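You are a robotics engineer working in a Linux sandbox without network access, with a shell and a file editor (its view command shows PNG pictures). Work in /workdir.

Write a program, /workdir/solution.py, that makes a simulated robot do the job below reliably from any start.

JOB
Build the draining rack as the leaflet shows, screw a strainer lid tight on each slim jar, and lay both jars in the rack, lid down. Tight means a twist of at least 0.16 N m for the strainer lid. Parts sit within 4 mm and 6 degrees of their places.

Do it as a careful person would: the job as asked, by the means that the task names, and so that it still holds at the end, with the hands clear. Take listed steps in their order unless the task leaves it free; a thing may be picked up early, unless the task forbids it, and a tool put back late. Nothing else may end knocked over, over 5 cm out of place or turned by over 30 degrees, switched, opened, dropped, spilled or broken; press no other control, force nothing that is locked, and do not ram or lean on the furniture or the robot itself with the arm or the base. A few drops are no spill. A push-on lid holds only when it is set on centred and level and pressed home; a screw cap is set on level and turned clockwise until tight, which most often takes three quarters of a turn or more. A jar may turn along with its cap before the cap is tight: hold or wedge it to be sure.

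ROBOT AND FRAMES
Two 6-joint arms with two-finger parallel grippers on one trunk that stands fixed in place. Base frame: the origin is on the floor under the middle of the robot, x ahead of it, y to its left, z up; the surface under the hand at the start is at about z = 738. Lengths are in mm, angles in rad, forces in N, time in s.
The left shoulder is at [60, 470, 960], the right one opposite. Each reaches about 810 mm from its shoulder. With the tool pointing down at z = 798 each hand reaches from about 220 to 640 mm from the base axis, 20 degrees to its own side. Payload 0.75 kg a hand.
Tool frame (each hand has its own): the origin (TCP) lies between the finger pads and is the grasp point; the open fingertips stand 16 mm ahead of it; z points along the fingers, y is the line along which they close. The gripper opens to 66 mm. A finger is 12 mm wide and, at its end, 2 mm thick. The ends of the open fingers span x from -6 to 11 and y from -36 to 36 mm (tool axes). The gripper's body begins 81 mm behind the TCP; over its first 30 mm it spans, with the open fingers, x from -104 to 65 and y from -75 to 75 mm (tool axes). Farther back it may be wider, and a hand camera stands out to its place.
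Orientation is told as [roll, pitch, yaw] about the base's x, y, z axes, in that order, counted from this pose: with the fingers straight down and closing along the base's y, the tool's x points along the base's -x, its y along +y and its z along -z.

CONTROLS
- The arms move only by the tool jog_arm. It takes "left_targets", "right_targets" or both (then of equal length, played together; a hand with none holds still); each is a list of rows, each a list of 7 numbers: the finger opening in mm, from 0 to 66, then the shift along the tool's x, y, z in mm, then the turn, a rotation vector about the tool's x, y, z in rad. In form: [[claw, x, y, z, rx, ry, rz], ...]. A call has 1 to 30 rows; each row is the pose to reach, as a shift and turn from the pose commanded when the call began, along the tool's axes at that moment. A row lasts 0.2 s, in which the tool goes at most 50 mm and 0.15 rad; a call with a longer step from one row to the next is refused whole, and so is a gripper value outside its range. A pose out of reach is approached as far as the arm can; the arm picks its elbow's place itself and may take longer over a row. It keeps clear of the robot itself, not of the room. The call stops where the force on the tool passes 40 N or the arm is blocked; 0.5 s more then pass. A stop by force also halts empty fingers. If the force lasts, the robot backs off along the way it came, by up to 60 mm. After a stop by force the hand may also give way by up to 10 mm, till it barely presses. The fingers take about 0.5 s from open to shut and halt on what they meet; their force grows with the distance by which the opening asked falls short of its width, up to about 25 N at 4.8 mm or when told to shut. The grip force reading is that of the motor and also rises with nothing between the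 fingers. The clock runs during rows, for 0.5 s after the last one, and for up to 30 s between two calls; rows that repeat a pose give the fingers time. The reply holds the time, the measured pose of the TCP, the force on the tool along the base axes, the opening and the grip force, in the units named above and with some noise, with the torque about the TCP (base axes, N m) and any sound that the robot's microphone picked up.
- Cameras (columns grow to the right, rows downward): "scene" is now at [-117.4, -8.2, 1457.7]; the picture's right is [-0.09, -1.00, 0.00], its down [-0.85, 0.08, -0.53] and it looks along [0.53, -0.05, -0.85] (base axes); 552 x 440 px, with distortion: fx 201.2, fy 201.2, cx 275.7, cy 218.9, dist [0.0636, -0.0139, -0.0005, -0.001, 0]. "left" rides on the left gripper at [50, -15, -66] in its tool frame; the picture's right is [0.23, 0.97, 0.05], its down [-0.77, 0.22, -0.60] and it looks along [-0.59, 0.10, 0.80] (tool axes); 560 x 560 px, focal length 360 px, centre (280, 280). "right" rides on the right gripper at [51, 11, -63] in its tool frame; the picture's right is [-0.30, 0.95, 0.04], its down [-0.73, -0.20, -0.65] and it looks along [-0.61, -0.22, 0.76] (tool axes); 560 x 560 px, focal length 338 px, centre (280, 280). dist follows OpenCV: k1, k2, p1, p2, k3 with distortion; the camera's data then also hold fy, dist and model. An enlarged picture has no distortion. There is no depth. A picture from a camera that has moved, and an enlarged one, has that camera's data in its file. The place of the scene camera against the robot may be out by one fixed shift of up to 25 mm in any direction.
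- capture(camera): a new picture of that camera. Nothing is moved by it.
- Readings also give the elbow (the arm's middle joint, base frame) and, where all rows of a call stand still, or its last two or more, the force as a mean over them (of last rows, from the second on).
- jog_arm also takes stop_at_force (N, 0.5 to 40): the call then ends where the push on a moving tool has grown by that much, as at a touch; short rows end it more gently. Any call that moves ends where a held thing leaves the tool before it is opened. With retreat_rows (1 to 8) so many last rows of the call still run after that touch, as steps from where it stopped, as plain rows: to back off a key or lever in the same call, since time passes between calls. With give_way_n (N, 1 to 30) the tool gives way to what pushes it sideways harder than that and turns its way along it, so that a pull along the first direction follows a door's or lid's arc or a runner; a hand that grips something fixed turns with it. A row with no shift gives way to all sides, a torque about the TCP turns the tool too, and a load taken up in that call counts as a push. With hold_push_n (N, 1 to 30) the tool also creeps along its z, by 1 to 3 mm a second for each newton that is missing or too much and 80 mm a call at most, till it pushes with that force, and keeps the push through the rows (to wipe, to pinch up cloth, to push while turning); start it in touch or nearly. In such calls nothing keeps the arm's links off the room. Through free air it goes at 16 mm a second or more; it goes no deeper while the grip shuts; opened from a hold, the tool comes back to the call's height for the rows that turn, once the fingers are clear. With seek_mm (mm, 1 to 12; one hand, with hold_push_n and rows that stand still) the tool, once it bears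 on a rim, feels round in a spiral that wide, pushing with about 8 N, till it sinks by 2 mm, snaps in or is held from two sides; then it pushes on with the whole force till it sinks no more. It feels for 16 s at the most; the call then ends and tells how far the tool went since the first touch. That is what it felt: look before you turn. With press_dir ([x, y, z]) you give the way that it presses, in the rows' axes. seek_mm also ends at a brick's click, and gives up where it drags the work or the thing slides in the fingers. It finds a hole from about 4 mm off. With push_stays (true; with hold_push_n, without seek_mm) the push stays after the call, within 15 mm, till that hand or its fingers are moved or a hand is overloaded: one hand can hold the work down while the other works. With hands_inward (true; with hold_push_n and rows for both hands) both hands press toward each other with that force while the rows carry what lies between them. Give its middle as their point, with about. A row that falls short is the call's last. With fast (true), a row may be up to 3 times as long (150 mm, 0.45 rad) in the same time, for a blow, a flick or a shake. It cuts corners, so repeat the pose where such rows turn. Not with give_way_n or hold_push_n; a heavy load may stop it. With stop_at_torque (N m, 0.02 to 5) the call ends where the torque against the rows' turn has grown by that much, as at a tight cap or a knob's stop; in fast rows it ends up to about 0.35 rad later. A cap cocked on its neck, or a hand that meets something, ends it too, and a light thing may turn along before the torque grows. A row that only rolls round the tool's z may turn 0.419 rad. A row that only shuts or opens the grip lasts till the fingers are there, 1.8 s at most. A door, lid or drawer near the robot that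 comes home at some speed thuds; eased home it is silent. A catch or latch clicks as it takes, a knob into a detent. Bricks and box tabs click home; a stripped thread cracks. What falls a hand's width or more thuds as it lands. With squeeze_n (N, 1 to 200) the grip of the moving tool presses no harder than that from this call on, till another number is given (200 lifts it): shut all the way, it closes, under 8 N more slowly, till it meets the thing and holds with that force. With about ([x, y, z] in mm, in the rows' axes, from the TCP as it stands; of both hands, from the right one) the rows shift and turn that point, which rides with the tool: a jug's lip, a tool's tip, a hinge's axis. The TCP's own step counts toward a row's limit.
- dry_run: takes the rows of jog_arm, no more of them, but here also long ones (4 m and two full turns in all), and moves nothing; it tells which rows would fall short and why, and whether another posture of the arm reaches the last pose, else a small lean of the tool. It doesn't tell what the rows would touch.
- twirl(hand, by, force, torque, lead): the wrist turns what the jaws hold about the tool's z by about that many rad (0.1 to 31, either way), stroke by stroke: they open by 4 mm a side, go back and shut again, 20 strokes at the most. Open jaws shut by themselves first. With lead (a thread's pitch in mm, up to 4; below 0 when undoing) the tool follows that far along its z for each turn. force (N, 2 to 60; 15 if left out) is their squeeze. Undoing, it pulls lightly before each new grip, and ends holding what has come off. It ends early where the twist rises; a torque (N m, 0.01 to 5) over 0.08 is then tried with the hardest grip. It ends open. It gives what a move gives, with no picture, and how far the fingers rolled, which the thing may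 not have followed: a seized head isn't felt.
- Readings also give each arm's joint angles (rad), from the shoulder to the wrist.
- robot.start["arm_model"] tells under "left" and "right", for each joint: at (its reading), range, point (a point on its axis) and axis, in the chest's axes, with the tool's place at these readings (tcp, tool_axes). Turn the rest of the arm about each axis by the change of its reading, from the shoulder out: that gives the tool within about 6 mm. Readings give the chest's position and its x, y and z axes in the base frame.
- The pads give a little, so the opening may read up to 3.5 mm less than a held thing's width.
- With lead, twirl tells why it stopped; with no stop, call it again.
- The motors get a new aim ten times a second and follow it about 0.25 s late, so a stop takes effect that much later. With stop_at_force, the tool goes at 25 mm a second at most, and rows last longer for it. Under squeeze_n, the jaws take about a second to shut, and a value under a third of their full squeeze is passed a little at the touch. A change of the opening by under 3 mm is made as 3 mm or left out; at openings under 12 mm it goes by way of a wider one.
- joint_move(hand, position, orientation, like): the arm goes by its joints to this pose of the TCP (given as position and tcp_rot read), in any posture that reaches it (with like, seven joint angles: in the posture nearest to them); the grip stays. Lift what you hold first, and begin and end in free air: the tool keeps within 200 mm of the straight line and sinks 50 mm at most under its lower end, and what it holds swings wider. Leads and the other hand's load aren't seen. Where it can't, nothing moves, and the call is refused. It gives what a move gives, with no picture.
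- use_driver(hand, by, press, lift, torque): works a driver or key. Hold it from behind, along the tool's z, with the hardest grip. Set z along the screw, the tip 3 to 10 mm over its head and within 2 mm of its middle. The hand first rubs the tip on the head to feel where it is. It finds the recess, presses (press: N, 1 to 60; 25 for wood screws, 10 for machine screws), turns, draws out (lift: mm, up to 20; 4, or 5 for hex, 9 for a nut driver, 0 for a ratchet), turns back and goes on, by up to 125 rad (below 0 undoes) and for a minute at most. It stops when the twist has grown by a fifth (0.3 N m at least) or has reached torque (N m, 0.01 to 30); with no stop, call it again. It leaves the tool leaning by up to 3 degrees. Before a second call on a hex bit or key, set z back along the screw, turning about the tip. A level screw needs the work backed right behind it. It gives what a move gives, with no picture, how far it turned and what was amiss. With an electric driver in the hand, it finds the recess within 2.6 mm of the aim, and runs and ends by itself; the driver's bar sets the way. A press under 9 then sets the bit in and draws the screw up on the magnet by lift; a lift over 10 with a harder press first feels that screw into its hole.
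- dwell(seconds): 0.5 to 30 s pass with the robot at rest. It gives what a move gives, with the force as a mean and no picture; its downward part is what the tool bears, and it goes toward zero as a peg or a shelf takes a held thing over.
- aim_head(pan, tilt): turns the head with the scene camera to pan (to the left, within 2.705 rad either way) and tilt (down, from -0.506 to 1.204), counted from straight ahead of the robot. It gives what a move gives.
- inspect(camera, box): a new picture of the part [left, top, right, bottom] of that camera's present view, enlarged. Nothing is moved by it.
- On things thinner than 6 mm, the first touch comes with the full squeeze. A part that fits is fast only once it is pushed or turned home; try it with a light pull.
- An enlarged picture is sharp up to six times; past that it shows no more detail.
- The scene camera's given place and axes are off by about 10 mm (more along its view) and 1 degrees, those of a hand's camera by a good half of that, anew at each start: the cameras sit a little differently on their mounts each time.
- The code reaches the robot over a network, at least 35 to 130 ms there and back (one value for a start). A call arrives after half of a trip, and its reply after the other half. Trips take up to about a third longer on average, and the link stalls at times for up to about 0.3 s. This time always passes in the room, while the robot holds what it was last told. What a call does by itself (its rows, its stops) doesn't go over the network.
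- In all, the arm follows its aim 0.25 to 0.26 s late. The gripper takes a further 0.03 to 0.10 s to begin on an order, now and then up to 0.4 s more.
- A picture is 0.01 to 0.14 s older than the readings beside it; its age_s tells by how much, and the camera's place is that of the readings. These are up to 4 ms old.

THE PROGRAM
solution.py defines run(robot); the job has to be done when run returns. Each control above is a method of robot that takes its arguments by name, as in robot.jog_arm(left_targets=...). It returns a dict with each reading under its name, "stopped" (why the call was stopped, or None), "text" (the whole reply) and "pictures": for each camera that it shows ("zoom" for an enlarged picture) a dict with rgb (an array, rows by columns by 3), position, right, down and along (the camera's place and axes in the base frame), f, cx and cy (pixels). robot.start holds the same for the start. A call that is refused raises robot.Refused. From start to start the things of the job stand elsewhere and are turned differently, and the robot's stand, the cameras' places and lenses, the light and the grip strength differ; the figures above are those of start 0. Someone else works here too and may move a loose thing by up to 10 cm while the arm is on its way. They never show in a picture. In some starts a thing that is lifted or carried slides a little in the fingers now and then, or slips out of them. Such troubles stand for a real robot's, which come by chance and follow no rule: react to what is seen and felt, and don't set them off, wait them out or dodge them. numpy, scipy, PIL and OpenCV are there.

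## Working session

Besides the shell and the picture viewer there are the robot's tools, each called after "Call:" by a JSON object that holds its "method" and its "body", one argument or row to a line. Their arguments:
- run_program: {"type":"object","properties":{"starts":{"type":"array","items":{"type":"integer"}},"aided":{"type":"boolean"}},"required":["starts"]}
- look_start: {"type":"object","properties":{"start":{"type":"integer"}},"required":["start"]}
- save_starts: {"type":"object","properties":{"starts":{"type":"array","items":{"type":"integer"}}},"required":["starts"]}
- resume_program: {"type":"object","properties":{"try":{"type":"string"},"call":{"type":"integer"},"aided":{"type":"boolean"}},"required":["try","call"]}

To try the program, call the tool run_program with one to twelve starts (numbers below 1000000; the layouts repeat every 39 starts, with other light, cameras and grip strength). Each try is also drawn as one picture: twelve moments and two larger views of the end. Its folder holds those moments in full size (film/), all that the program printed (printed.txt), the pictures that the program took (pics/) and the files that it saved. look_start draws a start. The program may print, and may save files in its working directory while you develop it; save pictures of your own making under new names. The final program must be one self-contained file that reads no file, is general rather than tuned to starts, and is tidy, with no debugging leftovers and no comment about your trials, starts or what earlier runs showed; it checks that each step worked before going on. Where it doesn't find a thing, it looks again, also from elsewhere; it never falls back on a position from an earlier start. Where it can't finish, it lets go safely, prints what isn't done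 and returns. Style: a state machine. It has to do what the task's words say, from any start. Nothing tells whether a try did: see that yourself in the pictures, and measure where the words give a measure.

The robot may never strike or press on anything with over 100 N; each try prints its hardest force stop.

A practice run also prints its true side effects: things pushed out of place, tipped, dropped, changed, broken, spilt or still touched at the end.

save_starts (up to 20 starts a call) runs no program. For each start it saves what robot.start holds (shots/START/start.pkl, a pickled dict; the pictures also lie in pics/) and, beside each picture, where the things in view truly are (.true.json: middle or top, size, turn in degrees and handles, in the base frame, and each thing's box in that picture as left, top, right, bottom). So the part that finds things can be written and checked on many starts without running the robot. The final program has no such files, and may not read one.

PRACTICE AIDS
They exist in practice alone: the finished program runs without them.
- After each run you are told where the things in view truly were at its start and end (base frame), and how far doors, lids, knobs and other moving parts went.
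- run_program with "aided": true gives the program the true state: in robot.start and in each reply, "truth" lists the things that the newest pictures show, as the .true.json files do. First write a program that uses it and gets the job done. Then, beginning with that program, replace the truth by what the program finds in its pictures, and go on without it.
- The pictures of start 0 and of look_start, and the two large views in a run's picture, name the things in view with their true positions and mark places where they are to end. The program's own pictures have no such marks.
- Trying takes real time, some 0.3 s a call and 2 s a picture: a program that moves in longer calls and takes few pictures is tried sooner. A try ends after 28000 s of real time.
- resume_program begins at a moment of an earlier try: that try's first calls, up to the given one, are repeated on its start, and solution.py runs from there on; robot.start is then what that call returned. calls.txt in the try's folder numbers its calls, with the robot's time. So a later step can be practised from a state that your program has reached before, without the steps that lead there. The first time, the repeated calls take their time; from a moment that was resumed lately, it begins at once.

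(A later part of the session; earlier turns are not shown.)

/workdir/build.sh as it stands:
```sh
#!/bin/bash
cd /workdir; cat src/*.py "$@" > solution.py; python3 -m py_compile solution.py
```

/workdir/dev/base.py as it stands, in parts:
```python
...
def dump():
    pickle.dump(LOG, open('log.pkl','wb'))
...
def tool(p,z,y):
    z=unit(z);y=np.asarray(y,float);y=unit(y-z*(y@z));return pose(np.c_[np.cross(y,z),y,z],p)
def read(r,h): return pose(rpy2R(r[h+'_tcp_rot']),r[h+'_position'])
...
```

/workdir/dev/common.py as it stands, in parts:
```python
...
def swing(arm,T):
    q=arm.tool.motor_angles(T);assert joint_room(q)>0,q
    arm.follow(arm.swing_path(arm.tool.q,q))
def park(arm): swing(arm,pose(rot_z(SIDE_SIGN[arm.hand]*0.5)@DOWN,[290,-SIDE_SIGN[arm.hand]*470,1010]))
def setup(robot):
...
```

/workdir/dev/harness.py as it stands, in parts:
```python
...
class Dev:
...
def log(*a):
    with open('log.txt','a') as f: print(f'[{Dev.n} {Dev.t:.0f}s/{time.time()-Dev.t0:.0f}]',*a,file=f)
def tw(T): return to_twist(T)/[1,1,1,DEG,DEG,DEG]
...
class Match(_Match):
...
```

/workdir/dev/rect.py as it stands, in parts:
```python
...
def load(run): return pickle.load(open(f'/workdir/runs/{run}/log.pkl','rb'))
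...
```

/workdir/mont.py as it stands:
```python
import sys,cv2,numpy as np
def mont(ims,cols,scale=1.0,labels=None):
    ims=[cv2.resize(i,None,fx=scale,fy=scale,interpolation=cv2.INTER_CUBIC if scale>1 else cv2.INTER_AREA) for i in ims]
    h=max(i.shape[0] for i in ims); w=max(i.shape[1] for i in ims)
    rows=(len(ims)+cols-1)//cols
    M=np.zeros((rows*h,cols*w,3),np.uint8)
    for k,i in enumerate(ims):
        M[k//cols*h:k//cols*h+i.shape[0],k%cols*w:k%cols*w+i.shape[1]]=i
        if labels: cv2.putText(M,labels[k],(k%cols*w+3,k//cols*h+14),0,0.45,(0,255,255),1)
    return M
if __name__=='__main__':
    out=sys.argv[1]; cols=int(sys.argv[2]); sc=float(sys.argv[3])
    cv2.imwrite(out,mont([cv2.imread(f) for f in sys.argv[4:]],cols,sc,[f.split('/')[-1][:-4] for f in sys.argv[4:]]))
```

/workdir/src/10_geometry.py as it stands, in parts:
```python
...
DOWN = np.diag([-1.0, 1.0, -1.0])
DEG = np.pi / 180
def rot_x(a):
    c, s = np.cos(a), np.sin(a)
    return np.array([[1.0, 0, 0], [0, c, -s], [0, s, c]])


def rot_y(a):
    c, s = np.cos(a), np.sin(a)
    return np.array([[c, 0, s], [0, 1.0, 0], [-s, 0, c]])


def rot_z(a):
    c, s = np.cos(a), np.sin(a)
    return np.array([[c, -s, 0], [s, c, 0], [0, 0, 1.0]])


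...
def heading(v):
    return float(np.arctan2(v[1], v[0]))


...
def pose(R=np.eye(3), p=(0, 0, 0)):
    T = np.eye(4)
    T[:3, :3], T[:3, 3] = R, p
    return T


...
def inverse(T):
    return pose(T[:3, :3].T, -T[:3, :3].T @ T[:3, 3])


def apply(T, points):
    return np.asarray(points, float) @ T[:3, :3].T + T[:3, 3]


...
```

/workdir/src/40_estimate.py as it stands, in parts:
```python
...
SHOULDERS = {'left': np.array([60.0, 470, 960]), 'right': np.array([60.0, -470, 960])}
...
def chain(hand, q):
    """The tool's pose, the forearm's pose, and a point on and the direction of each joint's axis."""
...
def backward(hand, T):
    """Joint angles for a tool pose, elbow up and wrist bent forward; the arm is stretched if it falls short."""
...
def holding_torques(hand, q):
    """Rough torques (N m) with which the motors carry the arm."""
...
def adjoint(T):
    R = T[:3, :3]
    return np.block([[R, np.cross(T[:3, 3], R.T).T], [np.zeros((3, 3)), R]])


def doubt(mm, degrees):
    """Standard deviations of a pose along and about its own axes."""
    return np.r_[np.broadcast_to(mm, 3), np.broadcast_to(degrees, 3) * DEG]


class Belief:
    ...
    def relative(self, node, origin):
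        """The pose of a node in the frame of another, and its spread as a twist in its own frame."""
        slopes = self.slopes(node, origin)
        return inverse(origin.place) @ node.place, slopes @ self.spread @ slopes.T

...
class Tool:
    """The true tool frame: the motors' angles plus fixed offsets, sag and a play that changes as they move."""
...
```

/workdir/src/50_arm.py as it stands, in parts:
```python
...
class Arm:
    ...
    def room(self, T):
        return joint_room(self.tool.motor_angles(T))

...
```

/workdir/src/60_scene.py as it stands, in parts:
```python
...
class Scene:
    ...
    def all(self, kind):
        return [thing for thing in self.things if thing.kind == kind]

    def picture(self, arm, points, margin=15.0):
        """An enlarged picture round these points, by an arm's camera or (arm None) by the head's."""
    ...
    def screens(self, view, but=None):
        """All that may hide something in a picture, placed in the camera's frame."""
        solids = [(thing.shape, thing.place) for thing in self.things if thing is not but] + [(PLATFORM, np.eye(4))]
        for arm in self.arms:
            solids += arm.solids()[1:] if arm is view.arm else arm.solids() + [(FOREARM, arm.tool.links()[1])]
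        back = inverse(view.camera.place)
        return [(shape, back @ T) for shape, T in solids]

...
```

```bash
cd /workdir && sed -n '/table/,$p' runs/009_start0/log.txt | grep -v "match scene" | cut -c1-420
```

```text
[30 52s/36] table [  0.     0.   736.55]
[32 56s/39]   match right lid n=469 q=0.91 s=0.7 [-1.   -0.67  0.2  -0.1   0.14  0.01]
[37 62s/42]   match right lid n=485 q=0.89 s=0.6 [-0.61 -0.3   0.04 -0.01  0.11 -0.01]
[42 67s/46]   match right lid n=467 q=0.88 s=1.0 [-0.63 -0.39 -0.19 -0.02  0.11 -0.01]
[46 72s/49]   match right lid n=451 q=0.84 s=0.4 [-0.1  -0.17  0.09 -0.01  0.03 -0.01]
[47 73s/50] width 56.2 24.9
[49 76s/54]   match right lid n=448 q=0.85 s=1.0 [ 1.02  1.42  0.36  0.9  -0.15 -0.01]
[50 76s/55] in hand [ -0.5    0.46  18.35 -26.78 177.81  -1.86]
[53 80s/59]   match right jar n=48 q=0.95 s=0.5 [ 0.95  0.1   0.31  0.02 -0.14 -0.02]
[56 84s/63]   match right jar n=164 q=0.87 s=2.4 [-1.06 -0.95 -0.71  0.12 -0.13  0.12]
[56 84s/63]   match right lid n=419 q=0.86 s=0.6 [-0.01  0.    0.01 -0.07 -0.08 -0.01]
[57 84s/64]   truth lid [590.0, -314.0, 889.0] -110.0 0 est-true [-2.57 -4.13  1.83] 0.0
[57 84s/64]   truth jar [588.0, -316.0, 800.0] -58.0 0 est-true [-2.02 -3.31  0.73] -0.0
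[57 84s/64] above lid-jar [  1.42   1.22 136.2   -0.31   0.21   0.02] [-10.1, -2.1, -1.4] [0.0, -0.13, -0.01] 56.2 0.072326878531726 [ -1.56  -8.35 -13.45   1.34  -0.8    3.51]
[57 84s/64] [{'name': 'strainer lid', 'centre': [590.0, -314.0, 889.0], 'size': [58.0, 58.0, 16.0], 'yaw': -110.0, 'tilt': 0, 'foot_top_z': [881.0, 897.0]}]
[64 97s/77]   match right jar n=178 q=0.73 s=3.7 [ 5.46  0.27 -0.18 -0.08 -0.73 -0.06]
[64 97s/77]   match right lid n=393 q=0.79 s=0.4 [ 0.02  0.01 -0.01  0.01 -0.06  0.  ]
[65 97s/78]   truth lid [583.0, -315.0, 869.0] 39.0 0 est-true [-0.94 -4.47  1.05] 149.0
[65 97s/78]   truth jar [588.0, -316.0, 800.0] -58.0 0 est-true [-1.27 -3.31  0.5 ] 0.0
[65 97s/78] above2 lid-jar [ -4.77  -0.11 115.65   0.77   0.3  149.03] [-0.1, -0.7, 1.0] [-0.01, 0.15, -0.01] 56.2 -2.544369156367688 [ -3.5   -1.3  -26.71   2.56  10.59  -7.26]
[65 97s/78] [{'name': 'strainer lid', 'centre': [583.0, -315.0, 869.0], 'size': [58.0, 58.0, 16.0], 'yaw': 39.0, 'tilt': 0, 'foot_top_z': [861.0, 877.0]}]
[67 99s/79]   match right jar n=158 q=0.71 s=1.1 [ 0.35  0.01  0.03  0.   -0.   -0.01]
[67 99s/79]   match right lid n=384 q=0.81 s=0.3 [ 0.    0.01 -0.   -0.01 -0.03  0.  ]
[68 99s/80]   truth lid [586.0, -314.0, 867.0] 39.0 0 est-true [-0.47 -4.43  0.51] 149.0
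[68 99s/80]   truth jar [588.0, -316.0, 800.0] -58.0 0 est-true [-1.11 -3.24  0.45] 0.0
[68 99s/80] h112 lid-jar [ -1.39   0.88 113.16  -0.01  -0.09 149.04] [-8.1, -2.6, 0.3] [0.02, 0.13, -0.01] 56.2 -2.5441428617436723 [ -3.54  -1.56 -23.47  -4.01  -0.14  -4.01]
[68 99s/80] [{'name': 'strainer lid', 'centre': [586.0, -314.0, 867.0], 'size': [58.0, 58.0, 16.0], 'yaw': 39.0, 'tilt': 0, 'foot_top_z': [858.0, 875.0]}]
[70 101s/82]   match right jar n=148 q=0.73 s=0.6 [-0.15 -0.14 -0.04 -0.    0.05  0.  ]
[70 101s/82]   match right lid n=390 q=0.81 s=0.2 [ 0.    0.    0.   -0.01 -0.02  0.  ]
[71 101s/83]   truth lid [588.0, -315.0, 862.0] 39.0 0 est-true [-1.32 -4.17  1.31] 149.1
[71 101s/83]   truth jar [588.0, -316.0, 800.0] -58.0 0 est-true [-1.06 -3.22  0.45] 0.0
[71 101s/83] h108 lid-jar [ -0.3    0.13 108.96  -0.06  -0.09 149.09] [-7.7, -2.2, -0.3] [-0.01, 0.14, -0.02] 56.2 -2.5467386830139223 [ -1.61  -4.42 -18.89  -3.93  -2.51  -1.27]
[71 101s/83] [{'name': 'strainer lid', 'centre': [588.0, -315.0, 862.0], 'size': [58.0, 58.0, 16.0], 'yaw': 39.0, 'tilt': 0, 'foot_top_z': [854.0, 871.0]}]
[73 102s/85]   match right jar n=134 q=0.75 s=0.5 [ 0.16 -0.02  0.02 -0.   -0.01  0.02]
[73 102s/85]   match right lid n=399 q=0.80 s=0.2 [-0.    0.    0.   -0.01 -0.02  0.01]
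[74 102s/85]   truth lid [588.0, -315.0, 859.0] 39.0 1 est-true [-0.63 -4.62  0.52] 149.1
[74 102s/85]   truth jar [588.0, -316.0, 800.0] -58.0 0 est-true [-1.02 -3.22  0.37] 0.0
[74 102s/85] h104 lid-jar [  0.37  -0.35 105.25  -0.34   0.11 149.1 ] [1.1, 1.3, 1.2] [-0.02, 0.21, 0.01] 56.2 -2.5465747279493307 [ 2.04 -4.86 -3.18  0.38 -1.13  4.8 ]
[74 102s/85] [{'name': 'strainer lid', 'centre': [588.0, -315.0, 859.0], 'size': [58.0, 58.0, 16.0], 'yaw': 39.0, 'tilt': 1, 'foot_top_z': [850.0, 867.0]}]
[76 104s/88]   match right jar n=122 q=0.69 s=1.4 [ 0.49 -0.33  0.09 -0.05 -0.08  0.01]
[76 104s/88]   match right lid n=396 q=0.80 s=0.3 [ 0.    0.   -0.   -0.   -0.02 -0.  ]
[77 104s/89]   truth lid [588.0, -316.0, 855.0] 39.0 0 est-true [-0.85 -3.62  0.68] 149.1
[77 104s/89]   truth jar [588.0, -316.0, 800.0] -58.0 0 est-true [-1.02 -3.31  0.3 ] 0.0
[77 104s/89] h100 lid-jar [  0.15  -0.27 101.47  -0.25   0.08 149.08] [2.6, 0.1, 2.5] [-0.01, 0.23, 0.01] 56.2 -2.5466151192138105 [ 2.01 -4.58 -3.06  4.59 -1.67  3.99]
[77 104s/89] [{'name': 'strainer lid', 'centre': [588.0, -316.0, 855.0], 'size': [58.0, 58.0, 16.0], 'yaw': 39.0, 'tilt': 0, 'foot_top_z': [847.0, 863.0]}]
[79 106s/91]   match right jar n=118 q=0.68 s=1.3 [ 0.42 -0.    0.12  0.   -0.05  0.05]
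[79 106s/91]   match right lid n=400 q=0.67 s=0.3 [ 0.    0.   -0.01  0.   -0.02  0.  ]
[80 106s/92]   truth lid [589.0, -316.0, 855.0] 39.0 0 est-true [-0.88 -4.01  0.52] 149.0
[80 106s/92]   truth jar [589.0, -316.0, 800.0] -58.0 0 est-true [-1.99 -3.45  0.26] 0.0
[80 106s/92] h96 lid-jar [  1.12  -0.53 101.36  -0.59  -0.04 149.  ] [1.8, 0.0, 9.4] [-0.07, 0.29, -0.06] 56.2 -2.5464805562886563 [ 2.17 -0.53  1.6   5.19 -5.81  3.33]
[80 106s/92] [{'name': 'strainer lid', 'centre': [589.0, -316.0, 855.0], 'size': [58.0, 58.0, 16.0], 'yaw': 39.0, 'tilt': 0, 'foot_top_z': [847.0, 863.0]}]
[82 108s/96]   match right jar n=106 q=0.58 s=2.2 [-1.06 -0.12 -0.15 -0.03  0.2   0.05]
[82 108s/96]   match right lid n=399 q=0.45 s=0.2 [ 0.01  0.   -0.   -0.01 -0.02  0.01]
[83 108s/97]   truth lid [590.0, -316.0, 855.0] 39.0 1 est-true [ 0.76 -3.94  0.1 ] 148.9
[83 108s/97]   truth jar [590.0, -316.0, 800.0] -59.0 1 est-true [-3.01 -3.42  0.29] 0.0
[83 108s/97] h92 lid-jar [  3.88  -0.44 100.92  -1.47  -0.6  148.9 ] [-1.5, -0.2, 12.8] [-0.1, 0.19, -0.06] 56.1 -2.546821745412264 [ 3.26  5.55  5.01  4.53 -5.92 -4.07]
[83 108s/97] [{'name': 'strainer lid', 'centre': [590.0, -316.0, 855.0], 'size': [58.0, 58.0, 16.0], 'yaw': 39.0, 'tilt': 1, 'foot_top_z': [846.0, 863.0]}]
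[85 111s/101]   truth lid [590.0, -313.0, 855.0] 11.0 0 est-true [ 1.64 -5.32 -1.24] 120.9
[85 111s/101]   truth jar [590.0, -313.0, 800.0] -66.0 0 est-true [-1.7  -4.09  0.43] -0.0
[85 111s/101] turn1 lid-jar [  3.18  -1.4   99.45  -1.37  -1.16 120.86] [3.5, 0.9, 13.7] [-0.18, 0.37, 0.02] 56.1 -2.0455544139860127 [ 0.03  1.95  6.    4.01 -3.08  5.88]
[85 111s/101] [{'name': 'strainer lid', 'centre': [590.0, -313.0, 855.0], 'size': [58.0, 58.0, 16.0], 'yaw': 11.0, 'tilt': 0, 'foot_top_z': [846.0, 863.0]}]
[87 113s/105]   truth lid [590.0, -313.0, 854.0] -18.0 0 est-true [ 1.02 -5.1  -0.33] 92.2
[87 113s/105]   truth jar [590.0, -313.0, 800.0] -67.0 0 est-true [-1.49 -3.72  0.69] -0.0
[87 113s/105] turn2 lid-jar [ 2.47 -1.41 99.08 -0.84 -0.62 92.2 ] [-6.9, -1.6, 7.9] [0.02, -0.18, 0.08] 55.9 -1.5372288423702754 [ 4.21  2.82  1.22  2.66 -0.15 11.02]
[87 113s/105] [{'name': 'strainer lid', 'centre': [590.0, -313.0, 854.0], 'size': [58.0, 58.0, 16.0], 'yaw': -18.0, 'tilt': 0, 'foot_top_z': [846.0, 862.0]}]
[89 116s/110]   truth lid [591.0, -312.0, 854.0] -47.0 0 est-true [-0.24 -4.96 -0.06] 63.8
[89 116s/110]   truth jar [591.0, -313.0, 800.0] -66.0 0 est-true [-2.79 -3.08  1.09] 0.0
[89 116s/110] turn3 lid-jar [ 3.18 -1.   98.91  0.21 -0.84 63.77] [-8.8, -3.7, 7.4] [0.05, 0.14, 0.07] 55.9 -1.0350940749501234 [ 3.63 -0.45 -7.08  0.73 -5.36 15.75]
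[89 116s/110] [{'name': 'strainer lid', 'centre': [591.0, -312.0, 854.0], 'size': [58.0, 58.0, 16.0], 'yaw': -47.0, 'tilt': 0, 'foot_top_z': [846.0, 862.0]}]
[91 118s/115]   truth lid [592.0, -310.0, 854.0] -76.0 0 est-true [ 0.08 -3.99  0.14] 34.8
[91 118s/115]   truth jar [592.0, -310.0, 800.0] -77.0 0 est-true [-3.25 -3.25  1.16] 0.0
[91 118s/115] turn4 lid-jar [ 4.25 -1.45 99.    0.72 -0.83 34.77] [-7.4, -2.2, 3.6] [0.09, -0.08, 0.06] 55.9 -0.5216910496853961 [ -1.8    1.94 -12.05   2.16   4.8    3.57]
[91 118s/115] [{'name': 'strainer lid', 'centre': [592.0, -310.0, 854.0], 'size': [58.0, 58.0, 16.0], 'yaw': -76.0, 'tilt': 0, 'foot_top_z': [846.0, 862.0]}]
[93 121s/120]   truth lid [595.0, -314.0, 854.0] -105.0 0 est-true [-1.16 -3.85  0.91] 5.8
[93 121s/120]   truth jar [595.0, -313.0, 800.0] -97.0 0 est-true [-6.26 -0.26  1.16] 0.0
[93 121s/120] turn5 lid-jar [ 5.91 -5.24 99.68  1.42  0.3   5.79] [-0.6, -0.7, 5.3] [-0.22, 0.1, 0.03] 55.9 -0.029061665144869162 [ 3.87 -2.11 -3.88  6.71 -1.22  8.18]
[93 121s/120] [{'name': 'strainer lid', 'centre': [595.0, -314.0, 854.0], 'size': [58.0, 58.0, 16.0], 'yaw': -105.0, 'tilt': 0, 'foot_top_z': [845.0, 862.0]}]
[95 123s/124]   truth lid [594.0, -314.0, 853.0] -133.0 1 est-true [-1.52 -4.45  1.82] -22.7
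[95 123s/124]   truth jar [594.0, -314.0, 800.0] -102.0 1 est-true [-5.23  0.74  1.13] 0.0
[95 123s/124] turn6 lid-jar [  4.58  -5.85  99.64   1.39   0.23 -22.69] [-0.4, -1.1, 6.5] [0.01, -0.12, 0.01] 55.9 0.4686157658475825 [ 8.49  5.33 -1.3   3.48  3.35 11.07]
[95 123s/124] [{'name': 'strainer lid', 'centre': [594.0, -314.0, 853.0], 'size': [58.0, 58.0, 16.0], 'yaw': -133.0, 'tilt': 1, 'foot_top_z': [845.0, 862.0]}]
[97 126s/129]   truth lid [595.0, -314.0, 853.0] -163.0 0 est-true [-1.44 -4.11  2.02] -51.7
[97 126s/129]   truth jar [595.0, -314.0, 800.0] -115.0 0 est-true [-4.17 -3.04  3.27] -0.0
[97 126s/129] turn7 lid-jar [  2.56  -0.77  97.87   0.4   -1.27 -51.68] [0.7, -0.6, 6.0] [-0.14, 0.18, 0.06] 55.9 0.9711420480823125 [ 8.17 -3.65  0.23  6.82 -4.18  4.11]
[97 126s/129] [{'name': 'strainer lid', 'centre': [595.0, -314.0, 853.0], 'size': [58.0, 58.0, 16.0], 'yaw': -163.0, 'tilt': 0, 'foot_top_z': [845.0, 861.0]}]
[99 128s/133]   truth lid [595.0, -315.0, 853.0] 169.0 0 est-true [-1.7  -3.97  1.76] -80.1
[99 128s/133]   truth jar [595.0, -315.0, 800.0] -134.0 0 est-true [-3.83 -2.73  3.5 ] 0.0
[99 128s/133] turn8 lid-jar [  1.81  -0.77  97.39   0.56  -1.7  -80.08] [-1.4, 0.3, 8.0] [-0.07, 0.11, 0.04] 55.8 1.4575875412526773 [ 0.27 -5.86 13.5   4.09 -8.32  4.71]
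[99 128s/133] [{'name': 'strainer lid', 'centre': [595.0, -315.0, 853.0], 'size': [58.0, 58.0, 16.0], 'yaw': 169.0, 'tilt': 0, 'foot_top_z': [845.0, 861.0]}]
[101 131s/138]   truth lid [595.0, -315.0, 853.0] 140.0 0 est-true [-0.61 -3.93  0.85] -108.8
[101 131s/138]   truth jar [595.0, -315.0, 800.0] -135.0 0 est-true [-3.48 -2.87  3.36] 0.0
[101 131s/138] turn9 lid-jar [   2.3    -0.53   96.65    2.38   -2.03 -108.73] [2.0, -0.1, 11.6] [-0.01, 0.02, 0.05] 55.8 1.9456492977019653 [ 0.75 -3.77  7.22  2.   -3.97  4.81]
[101 131s/138] [{'name': 'strainer lid', 'centre': [595.0, -315.0, 853.0], 'size': [58.0, 58.0, 16.0], 'yaw': 140.0, 'tilt': 0, 'foot_top_z': [845.0, 861.0]}]
[103 133s/142]   truth lid [594.0, -316.0, 853.0] 112.0 1 est-true [-0.27 -3.93  0.03] -137.4
[103 133s/142]   truth jar [594.0, -315.0, 800.0] -137.0 1 est-true [-2.43 -2.84  3.31] 0.0
[103 133s/142] turn10 lid-jar [   1.56   -1.65   95.88    2.43   -2.18 -137.41] [4.8, 1.3, -0.7] [0.05, -0.29, 0.03] 55.8 2.435520315712765 [  0.82 -30.92  -2.56   4.12   4.99   4.56]
[103 133s/142] [{'name': 'strainer lid', 'centre': [594.0, -316.0, 853.0], 'size': [58.0, 58.0, 16.0], 'yaw': 112.0, 'tilt': 1, 'foot_top_z': [844.0, 861.0]}]
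[105 136s/146]   truth lid [592.0, -315.0, 853.0] 83.0 2 est-true [-0.02 -3.76  0.72] -165.5
[105 136s/146]   truth jar [592.0, -313.0, 800.0] -165.0 2 est-true [-0.38 -4.83  3.26] 0.0
[105 136s/146] turn11 lid-jar [  -0.32   -0.35   96.56    2.73   -0.27 -165.48] [8.6, 2.0, 1.0] [-0.16, -0.03, 0.01] 55.8 2.9145576215930795 [  0.15 -31.38  -2.33   4.64   0.67  13.89]
[105 136s/146] [{'name': 'strainer lid', 'centre': [592.0, -315.0, 853.0], 'size': [58.0, 58.0, 16.0], 'yaw': 83.0, 'tilt': 2, 'foot_top_z': [844.0, 862.0]}]
[106 177s/180] STOPPED the force on the tool changed by as much as was asked; the commanded pose is now the measured one
[106 177s/180] TEXT fingers rolled: 2.182
[106 177s/180] TEXT strokes: 2
[107 177s/180]   truth lid [600.0, -294.0, 852.0] -37.0 0 est-true [ -4.13 -24.4   14.74] -169.2
[107 177s/180]   truth jar [600.0, -294.0, 800.0] 76.0 0 est-true [ -8.38 -23.83   3.26] 0.0
[107 177s/180] twirl lid-jar [   3.52    0.22  109.66    4.87    0.36 -169.14] [-7.7, -1.5, -0.2] [0.06, -0.12, -0.03] 65.6 2.9762551352270177 [  2.86  -9.97   1.24   1.78   4.1  -47.81]
[107 177s/180] [{'name': 'strainer lid', 'centre': [600.0, -294.0, 852.0], 'size': [58.0, 58.0, 16.0], 'yaw': -37.0, 'tilt': 0, 'foot_top_z': [844.0, 860.0]}]
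[108 181s/183] STOPPED the jaws are shut, and hold nothing
[108 181s/183] TEXT fingers rolled: 0.0
[108 181s/183] TEXT strokes: 0
[109 181s/184]   truth lid [599.0, -287.0, 852.0] -16.0 0 est-true [ -1.61 -32.97  15.32] -169.6
[109 181s/184]   truth jar [599.0, -287.0, 800.0] 95.0 0 est-true [ -7.38 -30.83   3.26] 0.0
[109 181s/184] twirl lid-jar [   5.06   -1.33  110.29    5.21    0.45 -169.47] [0.1, -0.1, 0.6] [-0.02, -0.04, -0.01] 0.0 2.9784344917977776 [  6.48 -10.34   3.82   1.25   5.99 -49.99]
[109 181s/184] [{'name': 'strainer lid', 'centre': [599.0, -287.0, 852.0], 'size': [58.0, 58.0, 16.0], 'yaw': -16.0, 'tilt': 0, 'foot_top_z': [844.0, 860.0]}]
```

```bash
cd /workdir
cat > dev/e8.py <<'EOF'
def run(robot):
    sc=setup(robot);base=sc.all('base')[0];data=[]
    Dev.quiet=True
    for R in (sc.right,sc.left):
      az=heading(base.at-SHOULDERS[R.hand]);c=base.at-rot_z(az)@[60,0,0]
      seq=[(y,0,0) for y in np.arange(-2.8,2.9,.4)]+[(y,0,0) for y in np.arange(2.6,-2.7,-.8)]+[(0,p,0) for p in (.4,.2,.1,.05,0,-.05,-.1,-.15,-.2,-.3,-.1,0,.1)]+[(0,0,p) for p in (.3,.1,.05,.02,0,-.02,-.05,-.1,-.3,-.05,0,.05)]
      for y,p,r in seq:
        Rt=rot_z(az)@rot_y(-p)@rot_x(r)@rot_z(y)@DOWN
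        T=pose(Rt,c+[0,0,110])
        if R.room(T)<0.03: continue
        swing(R,T)
        view=sc.picture(R,apply(R.place,[[0,0,0]]),300)
        guess,spread=sc.belief.relative(base,view.camera)
        m=Match(view,base.shape,guess,spread+np.diag(doubt(2,.5)**2),sc.screens(view,base))
        data.append(dict(hand=R.hand,y=y,p=p,r=r,q=R.tool.q,guess=guess,T=m.T,info=m.information,pull=m.pull,quality=m.quality,err=R.tool.errors.copy(),cam=R.camera.T,base=base.place,cmd=backward(R.hand,R.command)))
        log(R.hand,y,p,r,round(m.quality,2),len(m.outline),tw(inverse(guess)@m.T))
      park(R)
    pickle.dump(data,open('data.pkl','wb'))
EOF
./build.sh dev/harness.py dev/common.py dev/e8.py
```

```text
(no output)
```

Call:
{"method": "run_program", "body": {
  "starts": [2,7],
  "aided": true
}}

```text
start 2: the program ran to its end; ended at 266 s after 218 calls; force stops 0; side effects: none; picture: runs/010_start2/film.png
truly, at the start (base frame, mm): rack base middle [437.0, -12.0, 743.0], turned 85.0 degrees; rack rail middle [453.0, 250.0, 760.0], turned -1.0 degrees; rack rail middle [508.0, 249.0, 760.0], turned -1.0 degrees; rack rail middle [563.0, 248.0, 760.0], turned 179.0 degrees; rack side middle [526.0, -356.0, 792.0], turned 95.0 degrees; slim jar middle [572.0, -197.0, 795.0], turned -105.0 degrees; rack side middle [523.0, -402.0, 792.0], turned -86.0 degrees; slim jar middle [554.0, -288.0, 795.0], turned -18.0 degrees; strainer lid middle [473.0, -232.0, 749.0], turned 76.0 degrees; strainer lid middle [478.0, -314.0, 749.0], turned -3.0 degrees; jar board middle [521.0, -303.0, 744.0], turned -91.0 degrees; rail board middle [507.0, 249.0, 747.0], turned -91.0 degrees
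truly, at the end (base frame, mm): rack base middle [437.0, -12.0, 743.0], turned 85.0 degrees; rack rail middle [453.0, 250.0, 760.0], turned -1.0 degrees; rack rail middle [508.0, 249.0, 760.0], turned -1.0 degrees; rack rail middle [563.0, 248.0, 760.0], turned 179.0 degrees; rack side middle [526.0, -356.0, 792.0], turned 95.0 degrees; slim jar middle [572.0, -197.0, 795.0], turned -105.0 degrees; rack side middle [523.0, -402.0, 792.0], turned -86.0 degrees; slim jar middle [554.0, -288.0, 795.0], turned -18.0 degrees; strainer lid middle [473.0, -232.0, 749.0], turned 76.0 degrees; strainer lid middle [478.0, -314.0, 749.0], turned -3.0 degrees; jar board middle [521.0, -303.0, 744.0], turned -91.0 degrees; rail board middle [507.0, 249.0, 747.0], turned -91.0 degrees

start 7: the program ran to its end; ended at 281 s after 211 calls; force stops 0; side effects: none; picture: runs/010_start7/film.png
truly, at the start (base frame, mm): rack base middle [424.0, -46.0, 744.0], turned 180.0 degrees; rack rail middle [510.0, 239.0, 761.0], turned 2.0 degrees; rack rail middle [565.0, 240.0, 761.0], turned 2.0 degrees; rack rail middle [620.0, 242.0, 761.0], turned 2.0 degrees; rack side middle [551.0, -389.0, 794.0], turned 90.0 degrees; slim jar middle [604.0, -214.0, 796.0], turned -103.0 degrees; rack side middle [551.0, -434.0, 794.0], turned 90.0 degrees; slim jar middle [589.0, -305.0, 796.0], turned -4.0 degrees; strainer lid middle [505.0, -247.0, 750.0], turned -131.0 degrees; strainer lid middle [513.0, -332.0, 750.0], turned 21.0 degrees; jar board middle [551.0, -319.0, 745.0], turned -90.0 degrees
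truly, at the end (base frame, mm): rack base middle [424.0, -46.0, 744.0], turned 180.0 degrees; rack rail middle [510.0, 239.0, 761.0], turned 2.0 degrees; rack rail middle [565.0, 240.0, 761.0], turned 2.0 degrees; rack rail middle [620.0, 242.0, 761.0], turned 2.0 degrees; rack side middle [551.0, -389.0, 794.0], turned 90.0 degrees; slim jar middle [604.0, -214.0, 796.0], turned -103.0 degrees; rack side middle [551.0, -434.0, 794.0], turned 90.0 degrees; slim jar middle [589.0, -305.0, 796.0], turned -4.0 degrees; strainer lid middle [505.0, -247.0, 750.0], turned -131.0 degrees; strainer lid middle [513.0, -332.0, 750.0], turned 21.0 degrees; jar board middle [551.0, -319.0, 745.0], turned -90.0 degrees; rail board middle [564.0, 240.0, 748.0], turned -88.0 degrees
```

```bash
cd /workdir && cat > dev/lib.py <<'EOF'
import glob,pickle,sys
for f in sorted(glob.glob('/workdir/src/*.py')): exec(compile(open(f).read(),f,'exec'))
np.set_printoptions(precision=2,suppress=True,linewidth=200)
EOF
cat > dev/bl.py <<'EOF'
from lib import *
import matplotlib; matplotlib.use('Agg')
import matplotlib.pyplot as plt
EOF
python dev/bl.py 2>&1 | tail -1
cat > dev/bl.py <<'EOF'
from lib import *
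for run in sys.argv[1:]:
  D=pickle.load(open(run+'/data.pkl','rb'))
  for d in D:
    if d['quality']<.6 or d['hand']!='right': continue
    h=d['hand'];tq=holding_torques(h,d['q']);q=d['q']+d['err'][0]+d['err'][1]*tq
    _,_,pts,ax=chain(h,q);J=-adjoint(inverse(d['base']))@np.c_[np.cross(pts,ax),ax].T
    P=np.diag(1/(np.array([.1,.1,.1,1,1,1])*DEG)**2)
    e=np.linalg.solve(J.T@d['info']@J+P,J.T@d['pull'])
    print(h[0],'%.1f %.2f %.2f'%(d['y'],d['p'],d['r']),e/DEG,(tq[3:]*1000).round(),((d['cmd']-d['q'])*1000)[[0,3,4,5]].round())
EOF
python dev/bl.py runs/010_start2
```

```text
ModuleNotFoundError: No module named 'matplotlib'
r -2.8 0.00 0.00 [ 0.01 -0.04 -0.03 -0.46  0.27  0.21] [-8. 26.  0.] [2. 0. 1. 8.]
r -2.4 0.00 0.00 [-0.02  0.09  0.05 -0.53  0.13  0.2 ] [-28.  17.  -1.] [ 2.  1.  1. -7.]
r -2.0 0.00 0.00 [-0.   -0.09 -0.03 -0.63  0.09  0.15] [-38.   2.  -2.] [ 1.  1. -3. -4.]
r -1.6 0.00 0.00 [ 0.02  0.03  0.01 -0.72 -0.15  0.1 ] [-45. -22.  -3.] [-1. -1. -2. -2.]
r -1.2 0.00 0.00 [ 0.03 -0.03 -0.01 -0.69 -0.24  0.17] [-39. -43.  -3.] [ 3. -1. -1.  1.]
r -0.8 0.00 0.00 [-0.13 -0.08 -0.05 -0.23 -0.33 -0.06] [-31. -63.  -2.] [ 2.  1. -5. -2.]
r -0.4 0.00 0.00 [-0.01 -0.09 -0.07 -0.24 -0.34  0.24] [-13. -73.  -2.] [ 1.  3. -1. -8.]
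r -0.0 0.00 0.00 [ 0.03 -0.06 -0.06 -0.23 -0.48  0.19] [  8. -77.  -1.] [-2.  1.  5. -4.]
r 0.4 0.00 0.00 [-0.03 -0.08 -0.04  0.01 -0.44  0.11] [ 26. -73.   0.] [ 1.  2.  3. -8.]
r 0.8 0.00 0.00 [-0.08 -0.12 -0.05  0.23 -0.26 -0.02] [ 45. -67.   1.] [-4.  3.  0. -4.]
r 1.2 0.00 0.00 [-0.05 -0.13 -0.05  0.26 -0.19 -0.06] [ 56. -44.   2.] [-2.  2.  1. -5.]
r 1.6 0.00 0.00 [-0.01 -0.09 -0.03  0.16 -0.04 -0.01] [ 58. -21.   2.] [ 0.  2.  3. -6.]
r 2.0 0.00 0.00 [-0.01 -0.11 -0.06  0.06  0.07  0.13] [57. -2.  3.] [-1. -0.  4. -1.]
r 2.4 0.00 0.00 [ 0.02 -0.02 -0.01 -0.38  0.6   0.23] [43. 18.  2.] [4. 1. 2. 1.]
r 2.8 0.00 0.00 [-0.    0.05  0.02 -0.09  0.25  0.23] [26. 30.  2.] [ 3.  2. -1. -8.]
r 2.6 0.00 0.00 [-0.05 -0.11 -0.03 -0.29  0.58  0.09] [36. 23.  2.] [2. 1. 4. 2.]
r 1.8 0.00 0.00 [-0.   -0.13 -0.06  0.12  0.06  0.1 ] [ 57. -12.   3.] [-0.  3. -1.  1.]
r 1.0 0.00 0.00 [-0.04 -0.09 -0.03  0.16 -0.29  0.06] [ 50. -53.   2.] [-2.  3.  1. -4.]
r 0.2 0.00 0.00 [-0.07 -0.1  -0.05  0.02 -0.38  0.04] [ 17. -77.  -0.] [-1.  3. -1.  5.]
r -0.6 0.00 0.00 [-0.12 -0.07 -0.06 -0.24 -0.39 -0.03] [-22. -68.  -2.] [2. 1. 4. 3.]
r -1.4 0.00 0.00 [ 0.03 -0.02 -0.01 -0.74 -0.2   0.09] [-43. -31.  -3.] [ 1.  2. -4.  0.]
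r -2.2 0.00 0.00 [ 0.04  0.02  0.01 -0.64  0.12  0.06] [-33.   8.  -2.] [ 1.  1. -2.  4.]
r 0.0 0.40 0.00 [-0.13 -0.02  0.06  0.5  -0.37 -0.41] [   4. -270.   -1.] [-2. -3. -5.  2.]
r 0.0 0.20 0.00 [-0.07 -0.05 -0.01  0.06 -0.36 -0.06] [   4. -178.   -1.] [-3.  1.  3. -2.]
r 0.0 0.10 0.00 [-0.03 -0.03 -0.03 -0.07 -0.49  0.08] [   7. -131.   -1.] [-1.  1.  8.  1.]
r 0.0 0.05 0.00 [ 0.   -0.07 -0.05 -0.2  -0.36  0.15] [   6. -104.   -1.] [3. 0. 5. 4.]
r 0.0 0.00 0.00 [ 0.02 -0.07 -0.06 -0.23 -0.4   0.19] [  7. -79.  -1.] [3. 1. 4. 2.]
r 0.0 -0.05 0.00 [ 0.04 -0.08 -0.07 -0.28 -0.46  0.24] [  7. -52.  -1.] [ 1.  3.  5. -2.]
r 0.0 -0.10 0.00 [ 0.02 -0.08 -0.06 -0.22 -0.5   0.21] [  8. -25.  -1.] [-3.  2. -5.  1.]
r 0.0 -0.15 0.00 [-0.01 -0.09 -0.06 -0.26 -0.56  0.19] [ 8. -3. -1.] [-3.  1. 10.  3.]
r 0.0 -0.20 0.00 [-0.01 -0.11 -0.07 -0.26 -0.59  0.18] [ 9. 27. -1.] [-3.  1. -3. -1.]
r 0.0 -0.30 0.00 [ 0.   -0.15 -0.09 -0.26 -0.67  0.19] [ 9. 76. -1.] [-2. -1.  8. -0.]
r 0.0 -0.10 0.00 [ 0.01 -0.09 -0.07 -0.21 -0.49  0.22] [  7. -25.  -1.] [ -3.   1. -10.  -2.]
r 0.0 0.00 0.00 [ 0.02 -0.04 -0.05 -0.2  -0.44  0.2 ] [  7. -78.  -1.] [-4.  2. -8. -3.]
r 0.0 0.10 0.00 [-0.04 -0.04 -0.02 -0.04 -0.42  0.04] [   6. -128.   -1.] [-3.  1. -6. -1.]
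r 0.0 0.00 0.30 [-0.01 -0.04 -0.04  0.04 -0.46 -0.2 ] [151. -40. -17.] [-4.  4.  1. -6.]
r 0.0 0.00 0.10 [ 0.01 -0.06 -0.05 -0.17 -0.4   0.07] [ 58. -75.  -6.] [ 0. -3.  4.  4.]
r 0.0 0.00 0.05 [ 0.02 -0.04 -0.05 -0.17 -0.46  0.14] [ 31. -77.  -3.] [1. 1. 3. 3.]
r 0.0 0.00 0.02 [ 0.03 -0.05 -0.06 -0.19 -0.44  0.17] [ 17. -78.  -2.] [ 1. -1.  0.  2.]
r 0.0 0.00 0.00 [ 0.02 -0.05 -0.05 -0.22 -0.43  0.2 ] [  6. -78.  -1.] [ 0.  2. -3.  0.]
r 0.0 0.00 -0.02 [ 0.03 -0.05 -0.06 -0.23 -0.36  0.22] [ -2. -77.   0.] [ 2. -2. -3. -0.]
r 0.0 0.00 -0.05 [ 0.04 -0.05 -0.06 -0.27 -0.43  0.24] [-19. -77.   2.] [-0.  1. -1.  2.]
r 0.0 0.00 -0.10 [ 0.03 -0.06 -0.06 -0.27 -0.44  0.27] [-41. -75.   4.] [ 3. -3.  4.  6.]
r 0.0 0.00 -0.30 [ 0.01 -0.11 -0.07 -0.36 -0.37  0.39] [-137.  -43.   15.] [ 2. -4. -1.  7.]
r 0.0 0.00 -0.05 [ 0.03 -0.06 -0.06 -0.25 -0.39  0.23] [-18. -77.   2.] [ 2.  2. -4.  2.]
r 0.0 0.00 0.00 [ 0.03 -0.04 -0.05 -0.23 -0.44  0.2 ] [  5. -78.  -1.] [-3.  7. -5. -8.]
r 0.0 0.00 0.05 [ 0.02 -0.03 -0.05 -0.17 -0.47  0.15] [ 30. -78.  -3.] [-3.  5.  2. -1.]
```

```bash
cd /workdir && cat > dev/bl.py <<'EOF'
from lib import *
for run in sys.argv[1:]:
 for h in ('right','left'):
  D=[d for d in pickle.load(open(run+'/data.pkl','rb')) if d['quality']>.7 and d['hand']==h]
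  sd=np.r_[np.full(6,DEG),Tool.SAG+1e-5,doubt(5,1),doubt(3,(.1,.1,.5))]
  A=np.diag(1/sd**2);b=np.zeros(24);Js=[]
  for d in D:
    tq=holding_torques(h,d['q']);q=d['q']+d['err'][0]+d['err'][1]*tq
    T,_,pts,ax=chain(h,q);J=-adjoint(inverse(d['base']))@np.c_[np.cross(pts,ax),ax].T
    Jf=np.hstack([J,J*tq,-adjoint(inverse(d['base'])@T),np.eye(6)])
    C=J@np.diag(Tool.PLAY**2*.25)@J.T;K=np.linalg.inv(np.eye(6)+d['info']@C)
    A+=Jf.T@K@d['info']@Jf;b+=Jf.T@K@d['pull'];Js.append((J,Jf,T))
  x=np.linalg.solve(A,b);u=np.array([1,1,1,DEG,DEG,DEG])
  print(run,h,len(D),'off',x[:6]/DEG,'sag',x[6:12]/DEG,'cam(tool frame)',x[12:18]/u,'base',x[18:]/u)
  E=[];Tt=[]
  for d,(J,Jf,T) in zip(D,Js):
    e=np.linalg.solve(J.T@d['info']@J+np.diag(1/Tool.PLAY**2/4),J.T@(d['pull']-d['info']@Jf@x));E.append(e/DEG)
    Tt.append(adjoint(inverse(T)@d['base'])@J@e/u)
  print('  resid joints',np.std(E,0),'tool',np.std(Tt,0),np.abs(Tt).max(0))
EOF
python dev/bl.py runs/010_start2 runs/010_start7
```

```text
runs/010_start2 right 46 off [ 0.2  -0.47  1.01 -0.08  0.17  0.51] sag [0.   0.05 0.06 0.03 0.26 0.  ] cam(tool frame) [-1.44  0.59 -1.79  0.01 -0.23  0.51] base [-2.2   4.05  4.33 -0.03  0.07 -0.67]
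  resid joints [0.07 0.05 0.05 0.12 0.1  0.12] tool [0.2  0.46 0.56 0.11 0.09 0.07] [0.59 1.4  2.52 0.42 0.24 0.18]
runs/010_start2 left 34 off [-0.37 -0.57 -1.16  0.57 -0.26 -0.2 ] sag [ 0.   -0.06 -0.5  -0.21  0.7   0.  ] cam(tool frame) [ 1.15 -0.64 -2.25  0.51 -0.29  0.2 ] base [ 0.39  2.99  3.1   0.04 -0.02  0.47]
  resid joints [0.14 0.34 0.21 0.3  0.56 0.25] tool [1.09 1.28 4.24 0.27 0.27 0.15] [ 3.43  6.32 13.45  0.98  0.66  0.35]
runs/010_start7 right 43 off [ 0.16  0.27 -0.07 -0.17  0.14  0.08] sag [ 0.   -0.    0.05 -0.09 -0.14  0.  ] cam(tool frame) [-1.3   0.28  0.31 -0.02 -0.2   0.08] base [-0.24  0.24 -0.42 -0.02  0.01  0.05]
  resid joints [0.04 0.02 0.03 0.09 0.05 0.07] tool [0.12 0.12 0.23 0.07 0.05 0.06] [0.41 0.32 0.59 0.23 0.14 0.26]
runs/010_start7 left 40 off [-0.19  0.12 -0.19  0.02 -0.3  -0.22] sag [ 0.   -0.03 -0.06 -0.05 -0.1   0.  ] cam(tool frame) [-1.29 -0.13 -0.62  0.14 -0.06  0.22] base [-1.1   1.03  0.8   0.03 -0.06 -0.15]
  resid joints [0.05 0.04 0.02 0.08 0.03 0.1 ] tool [0.11 0.24 0.44 0.06 0.06 0.08] [0.3  0.66 1.16 0.11 0.2  0.18]
```

```bash
cd /workdir && sed -n '1,/table/p' runs/010_start2/log.txt | cut -c1-150 | grep -v "^ \["; python mont.py pics/a.png 3 1.0 runs/010_start2/ov/{0008,0013,0015,0017,0023,0025}.jpg
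```

```text
[8 13s/8]   match scene base n=463 q=0.91 s=2.1 [  5.07 -24.02 -23.84  -1.01  -0.28  -0.97]
[9 13s/8]   match scene lid n=137 q=0.93 s=1.3 [-3.68 -2.32  1.68 -0.29 -0.21 -0.02]
[9 13s/8]   match scene lid n=138 q=0.93 s=0.7 [-3.78 -1.3   0.6  -0.08 -0.08 -0.06]
[9 13s/9]   match scene jar n=172 q=0.75 s=2.4 [-1.55  0.25  1.67  0.06  0.14  0.05]
[9 13s/9]   match scene jar n=176 q=0.84 s=2.2 [-2.64 -1.11  1.52  0.05  0.13 -0.07]
[9 13s/9]   match scene side n=126 q=0.95 s=0.4 [-1.54  2.06 -0.06 -0.02 -0.03 -0.05]
[9 13s/9]   match scene side n=166 q=0.90 s=1.0 [ 1.5  -2.37  0.4  -0.04  0.07 -0.5 ]
[10 13s/9]   match scene rail n=272 q=0.68 s=1.8 [ 3.59 -0.13  5.3   0.01 -0.86  0.39]
[10 13s/10]   match scene rail n=262 q=0.63 s=1.6 [ 3.22 -0.49  4.63  0.01 -0.99  0.47]
[10 13s/10]   match scene rail n=252 q=0.64 s=1.5 [-2.78  0.68  4.41  0.    0.83  0.48]
[12 18s/13]   match left n=185 q=0.99 s=1.2 [-2.16  3.4   3.44  0.26  0.01  0.25]
[13 18s/14]   match left base n=333 q=0.55 s=0.9 [ 4.02 -6.29 -6.03 -0.74 -0.11  0.15]
[15 22s/16]   match left base n=259 q=0.67 s=2.9 [-0.58  4.87 -2.11  0.82 -0.59  0.89]
[17 27s/19]   match left base n=295 q=0.75 s=4.1 [-1.4  -6.64  7.88 -1.24  0.22  1.45]
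[19 30s/22]   match left rail n=335 q=0.79 s=1.0 [-1.2   2.15  0.07  0.16  0.11  0.15]
[19 30s/22]   match left rail n=282 q=0.67 s=1.6 [ 0.18  0.5   0.39  0.11  0.05 -0.01]
[19 30s/22]   match left rail n=242 q=0.61 s=1.5 [-0.23 -0.28  0.24 -0.02 -0.02 -0.08]
[19 30s/22] left [[-0.66 -0.19  0.78  2.12 -0.61 -2.57]
[22 38s/27]   match right n=191 q=0.91 s=1.3 [ 1.77 -2.07 -4.11 -0.43  0.01  0.23]
[23 38s/27]   match right base n=343 q=0.72 s=1.9 [10.78  2.16 19.08  0.33 -2.74 -0.23]
[25 42s/30]   match right base n=157 q=0.77 s=4.3 [-2.17 -3.83 -8.48 -0.94  1.13 -0.92]
[27 47s/34]   match right base n=333 q=0.79 s=3.6 [ 2.61  1.91 -2.86  0.13 -0.   -0.15]
[29 51s/36]   match right lid n=149 q=0.92 s=0.7 [ 0.95  0.73  1.26  0.13 -0.16  0.02]
[29 51s/36]   match right lid n=148 q=0.90 s=1.0 [ 0.09 -0.06  0.59 -0.11 -0.1   0.21]
[29 51s/36]   match right jar n=77 q=0.89 s=2.7 [ 0.17 -0.51 -1.04 -0.11  0.31 -0.28]
[29 51s/36]   match right jar n=152 q=0.85 s=1.0 [-0.16 -0.07  0.36 -0.09  0.01 -0.01]
[29 51s/36]   match right side n=137 q=0.86 s=2.3 [ 0.06 -0.04  0.11  0.31  0.03 -0.01]
[29 51s/36]   match right side n=150 q=0.86 s=1.1 [-0.2  -0.45  0.51 -0.04 -0.09 -0.07]
[29 51s/36] right [[-0.42  1.25 -0.97 -1.02  2.27 -0.58]
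[30 54s/38]   truth base [437.0, -12.0, 743.0] 85.0 0 est-true [ 1.74 -0.16 -6.32] 84.5
[30 54s/38]   truth rail [453.0, 250.0, 760.0] -1.0 90 est-true [-2.95  0.71  1.09] 89.4
[30 54s/38]   truth rail [508.0, 249.0, 760.0] -1.0 90 est-true [-2.88  1.03  0.84] 89.5
[30 54s/38]   truth rail [563.0, 248.0, 760.0] 179.0 90 est-true [-2.23  1.39  0.28] -90.4
[30 54s/38]   truth side [526.0, -356.0, 792.0] 95.0 0 est-true [-2.12 -3.03 -3.18] 95.2
[30 54s/38]   truth jar [572.0, -197.0, 795.0] -105.0 0 est-true [-1.5  -1.25 -3.37] 0.0
[30 54s/38]   truth side [523.0, -402.0, 792.0] -86.0 0 est-true [-2.75 -3.22 -2.74] -86.3
[30 54s/38]   truth jar [554.0, -288.0, 795.0] -18.0 0 est-true [-2.03 -2.37 -3.23] 0.0
[30 54s/38]   truth lid [473.0, -232.0, 749.0] 76.0 0 est-true [-2.05 -1.56 -3.47] -0.0
[30 54s/38]   truth lid [478.0, -314.0, 749.0] -3.0 0 est-true [-2.69 -1.8  -3.55] -0.0
[30 54s/38]   truth jar board [521.0, -303.0, 744.0] -91.0 0 est-true [ 0.    0.   -3.58] -91.0
[30 54s/38]   truth rail board [507.0, 249.0, 747.0] -91.0 0 est-true [ 0.    0.   -6.58] -91.0
[30 54s/38] table [  0.     0.   729.42]
```

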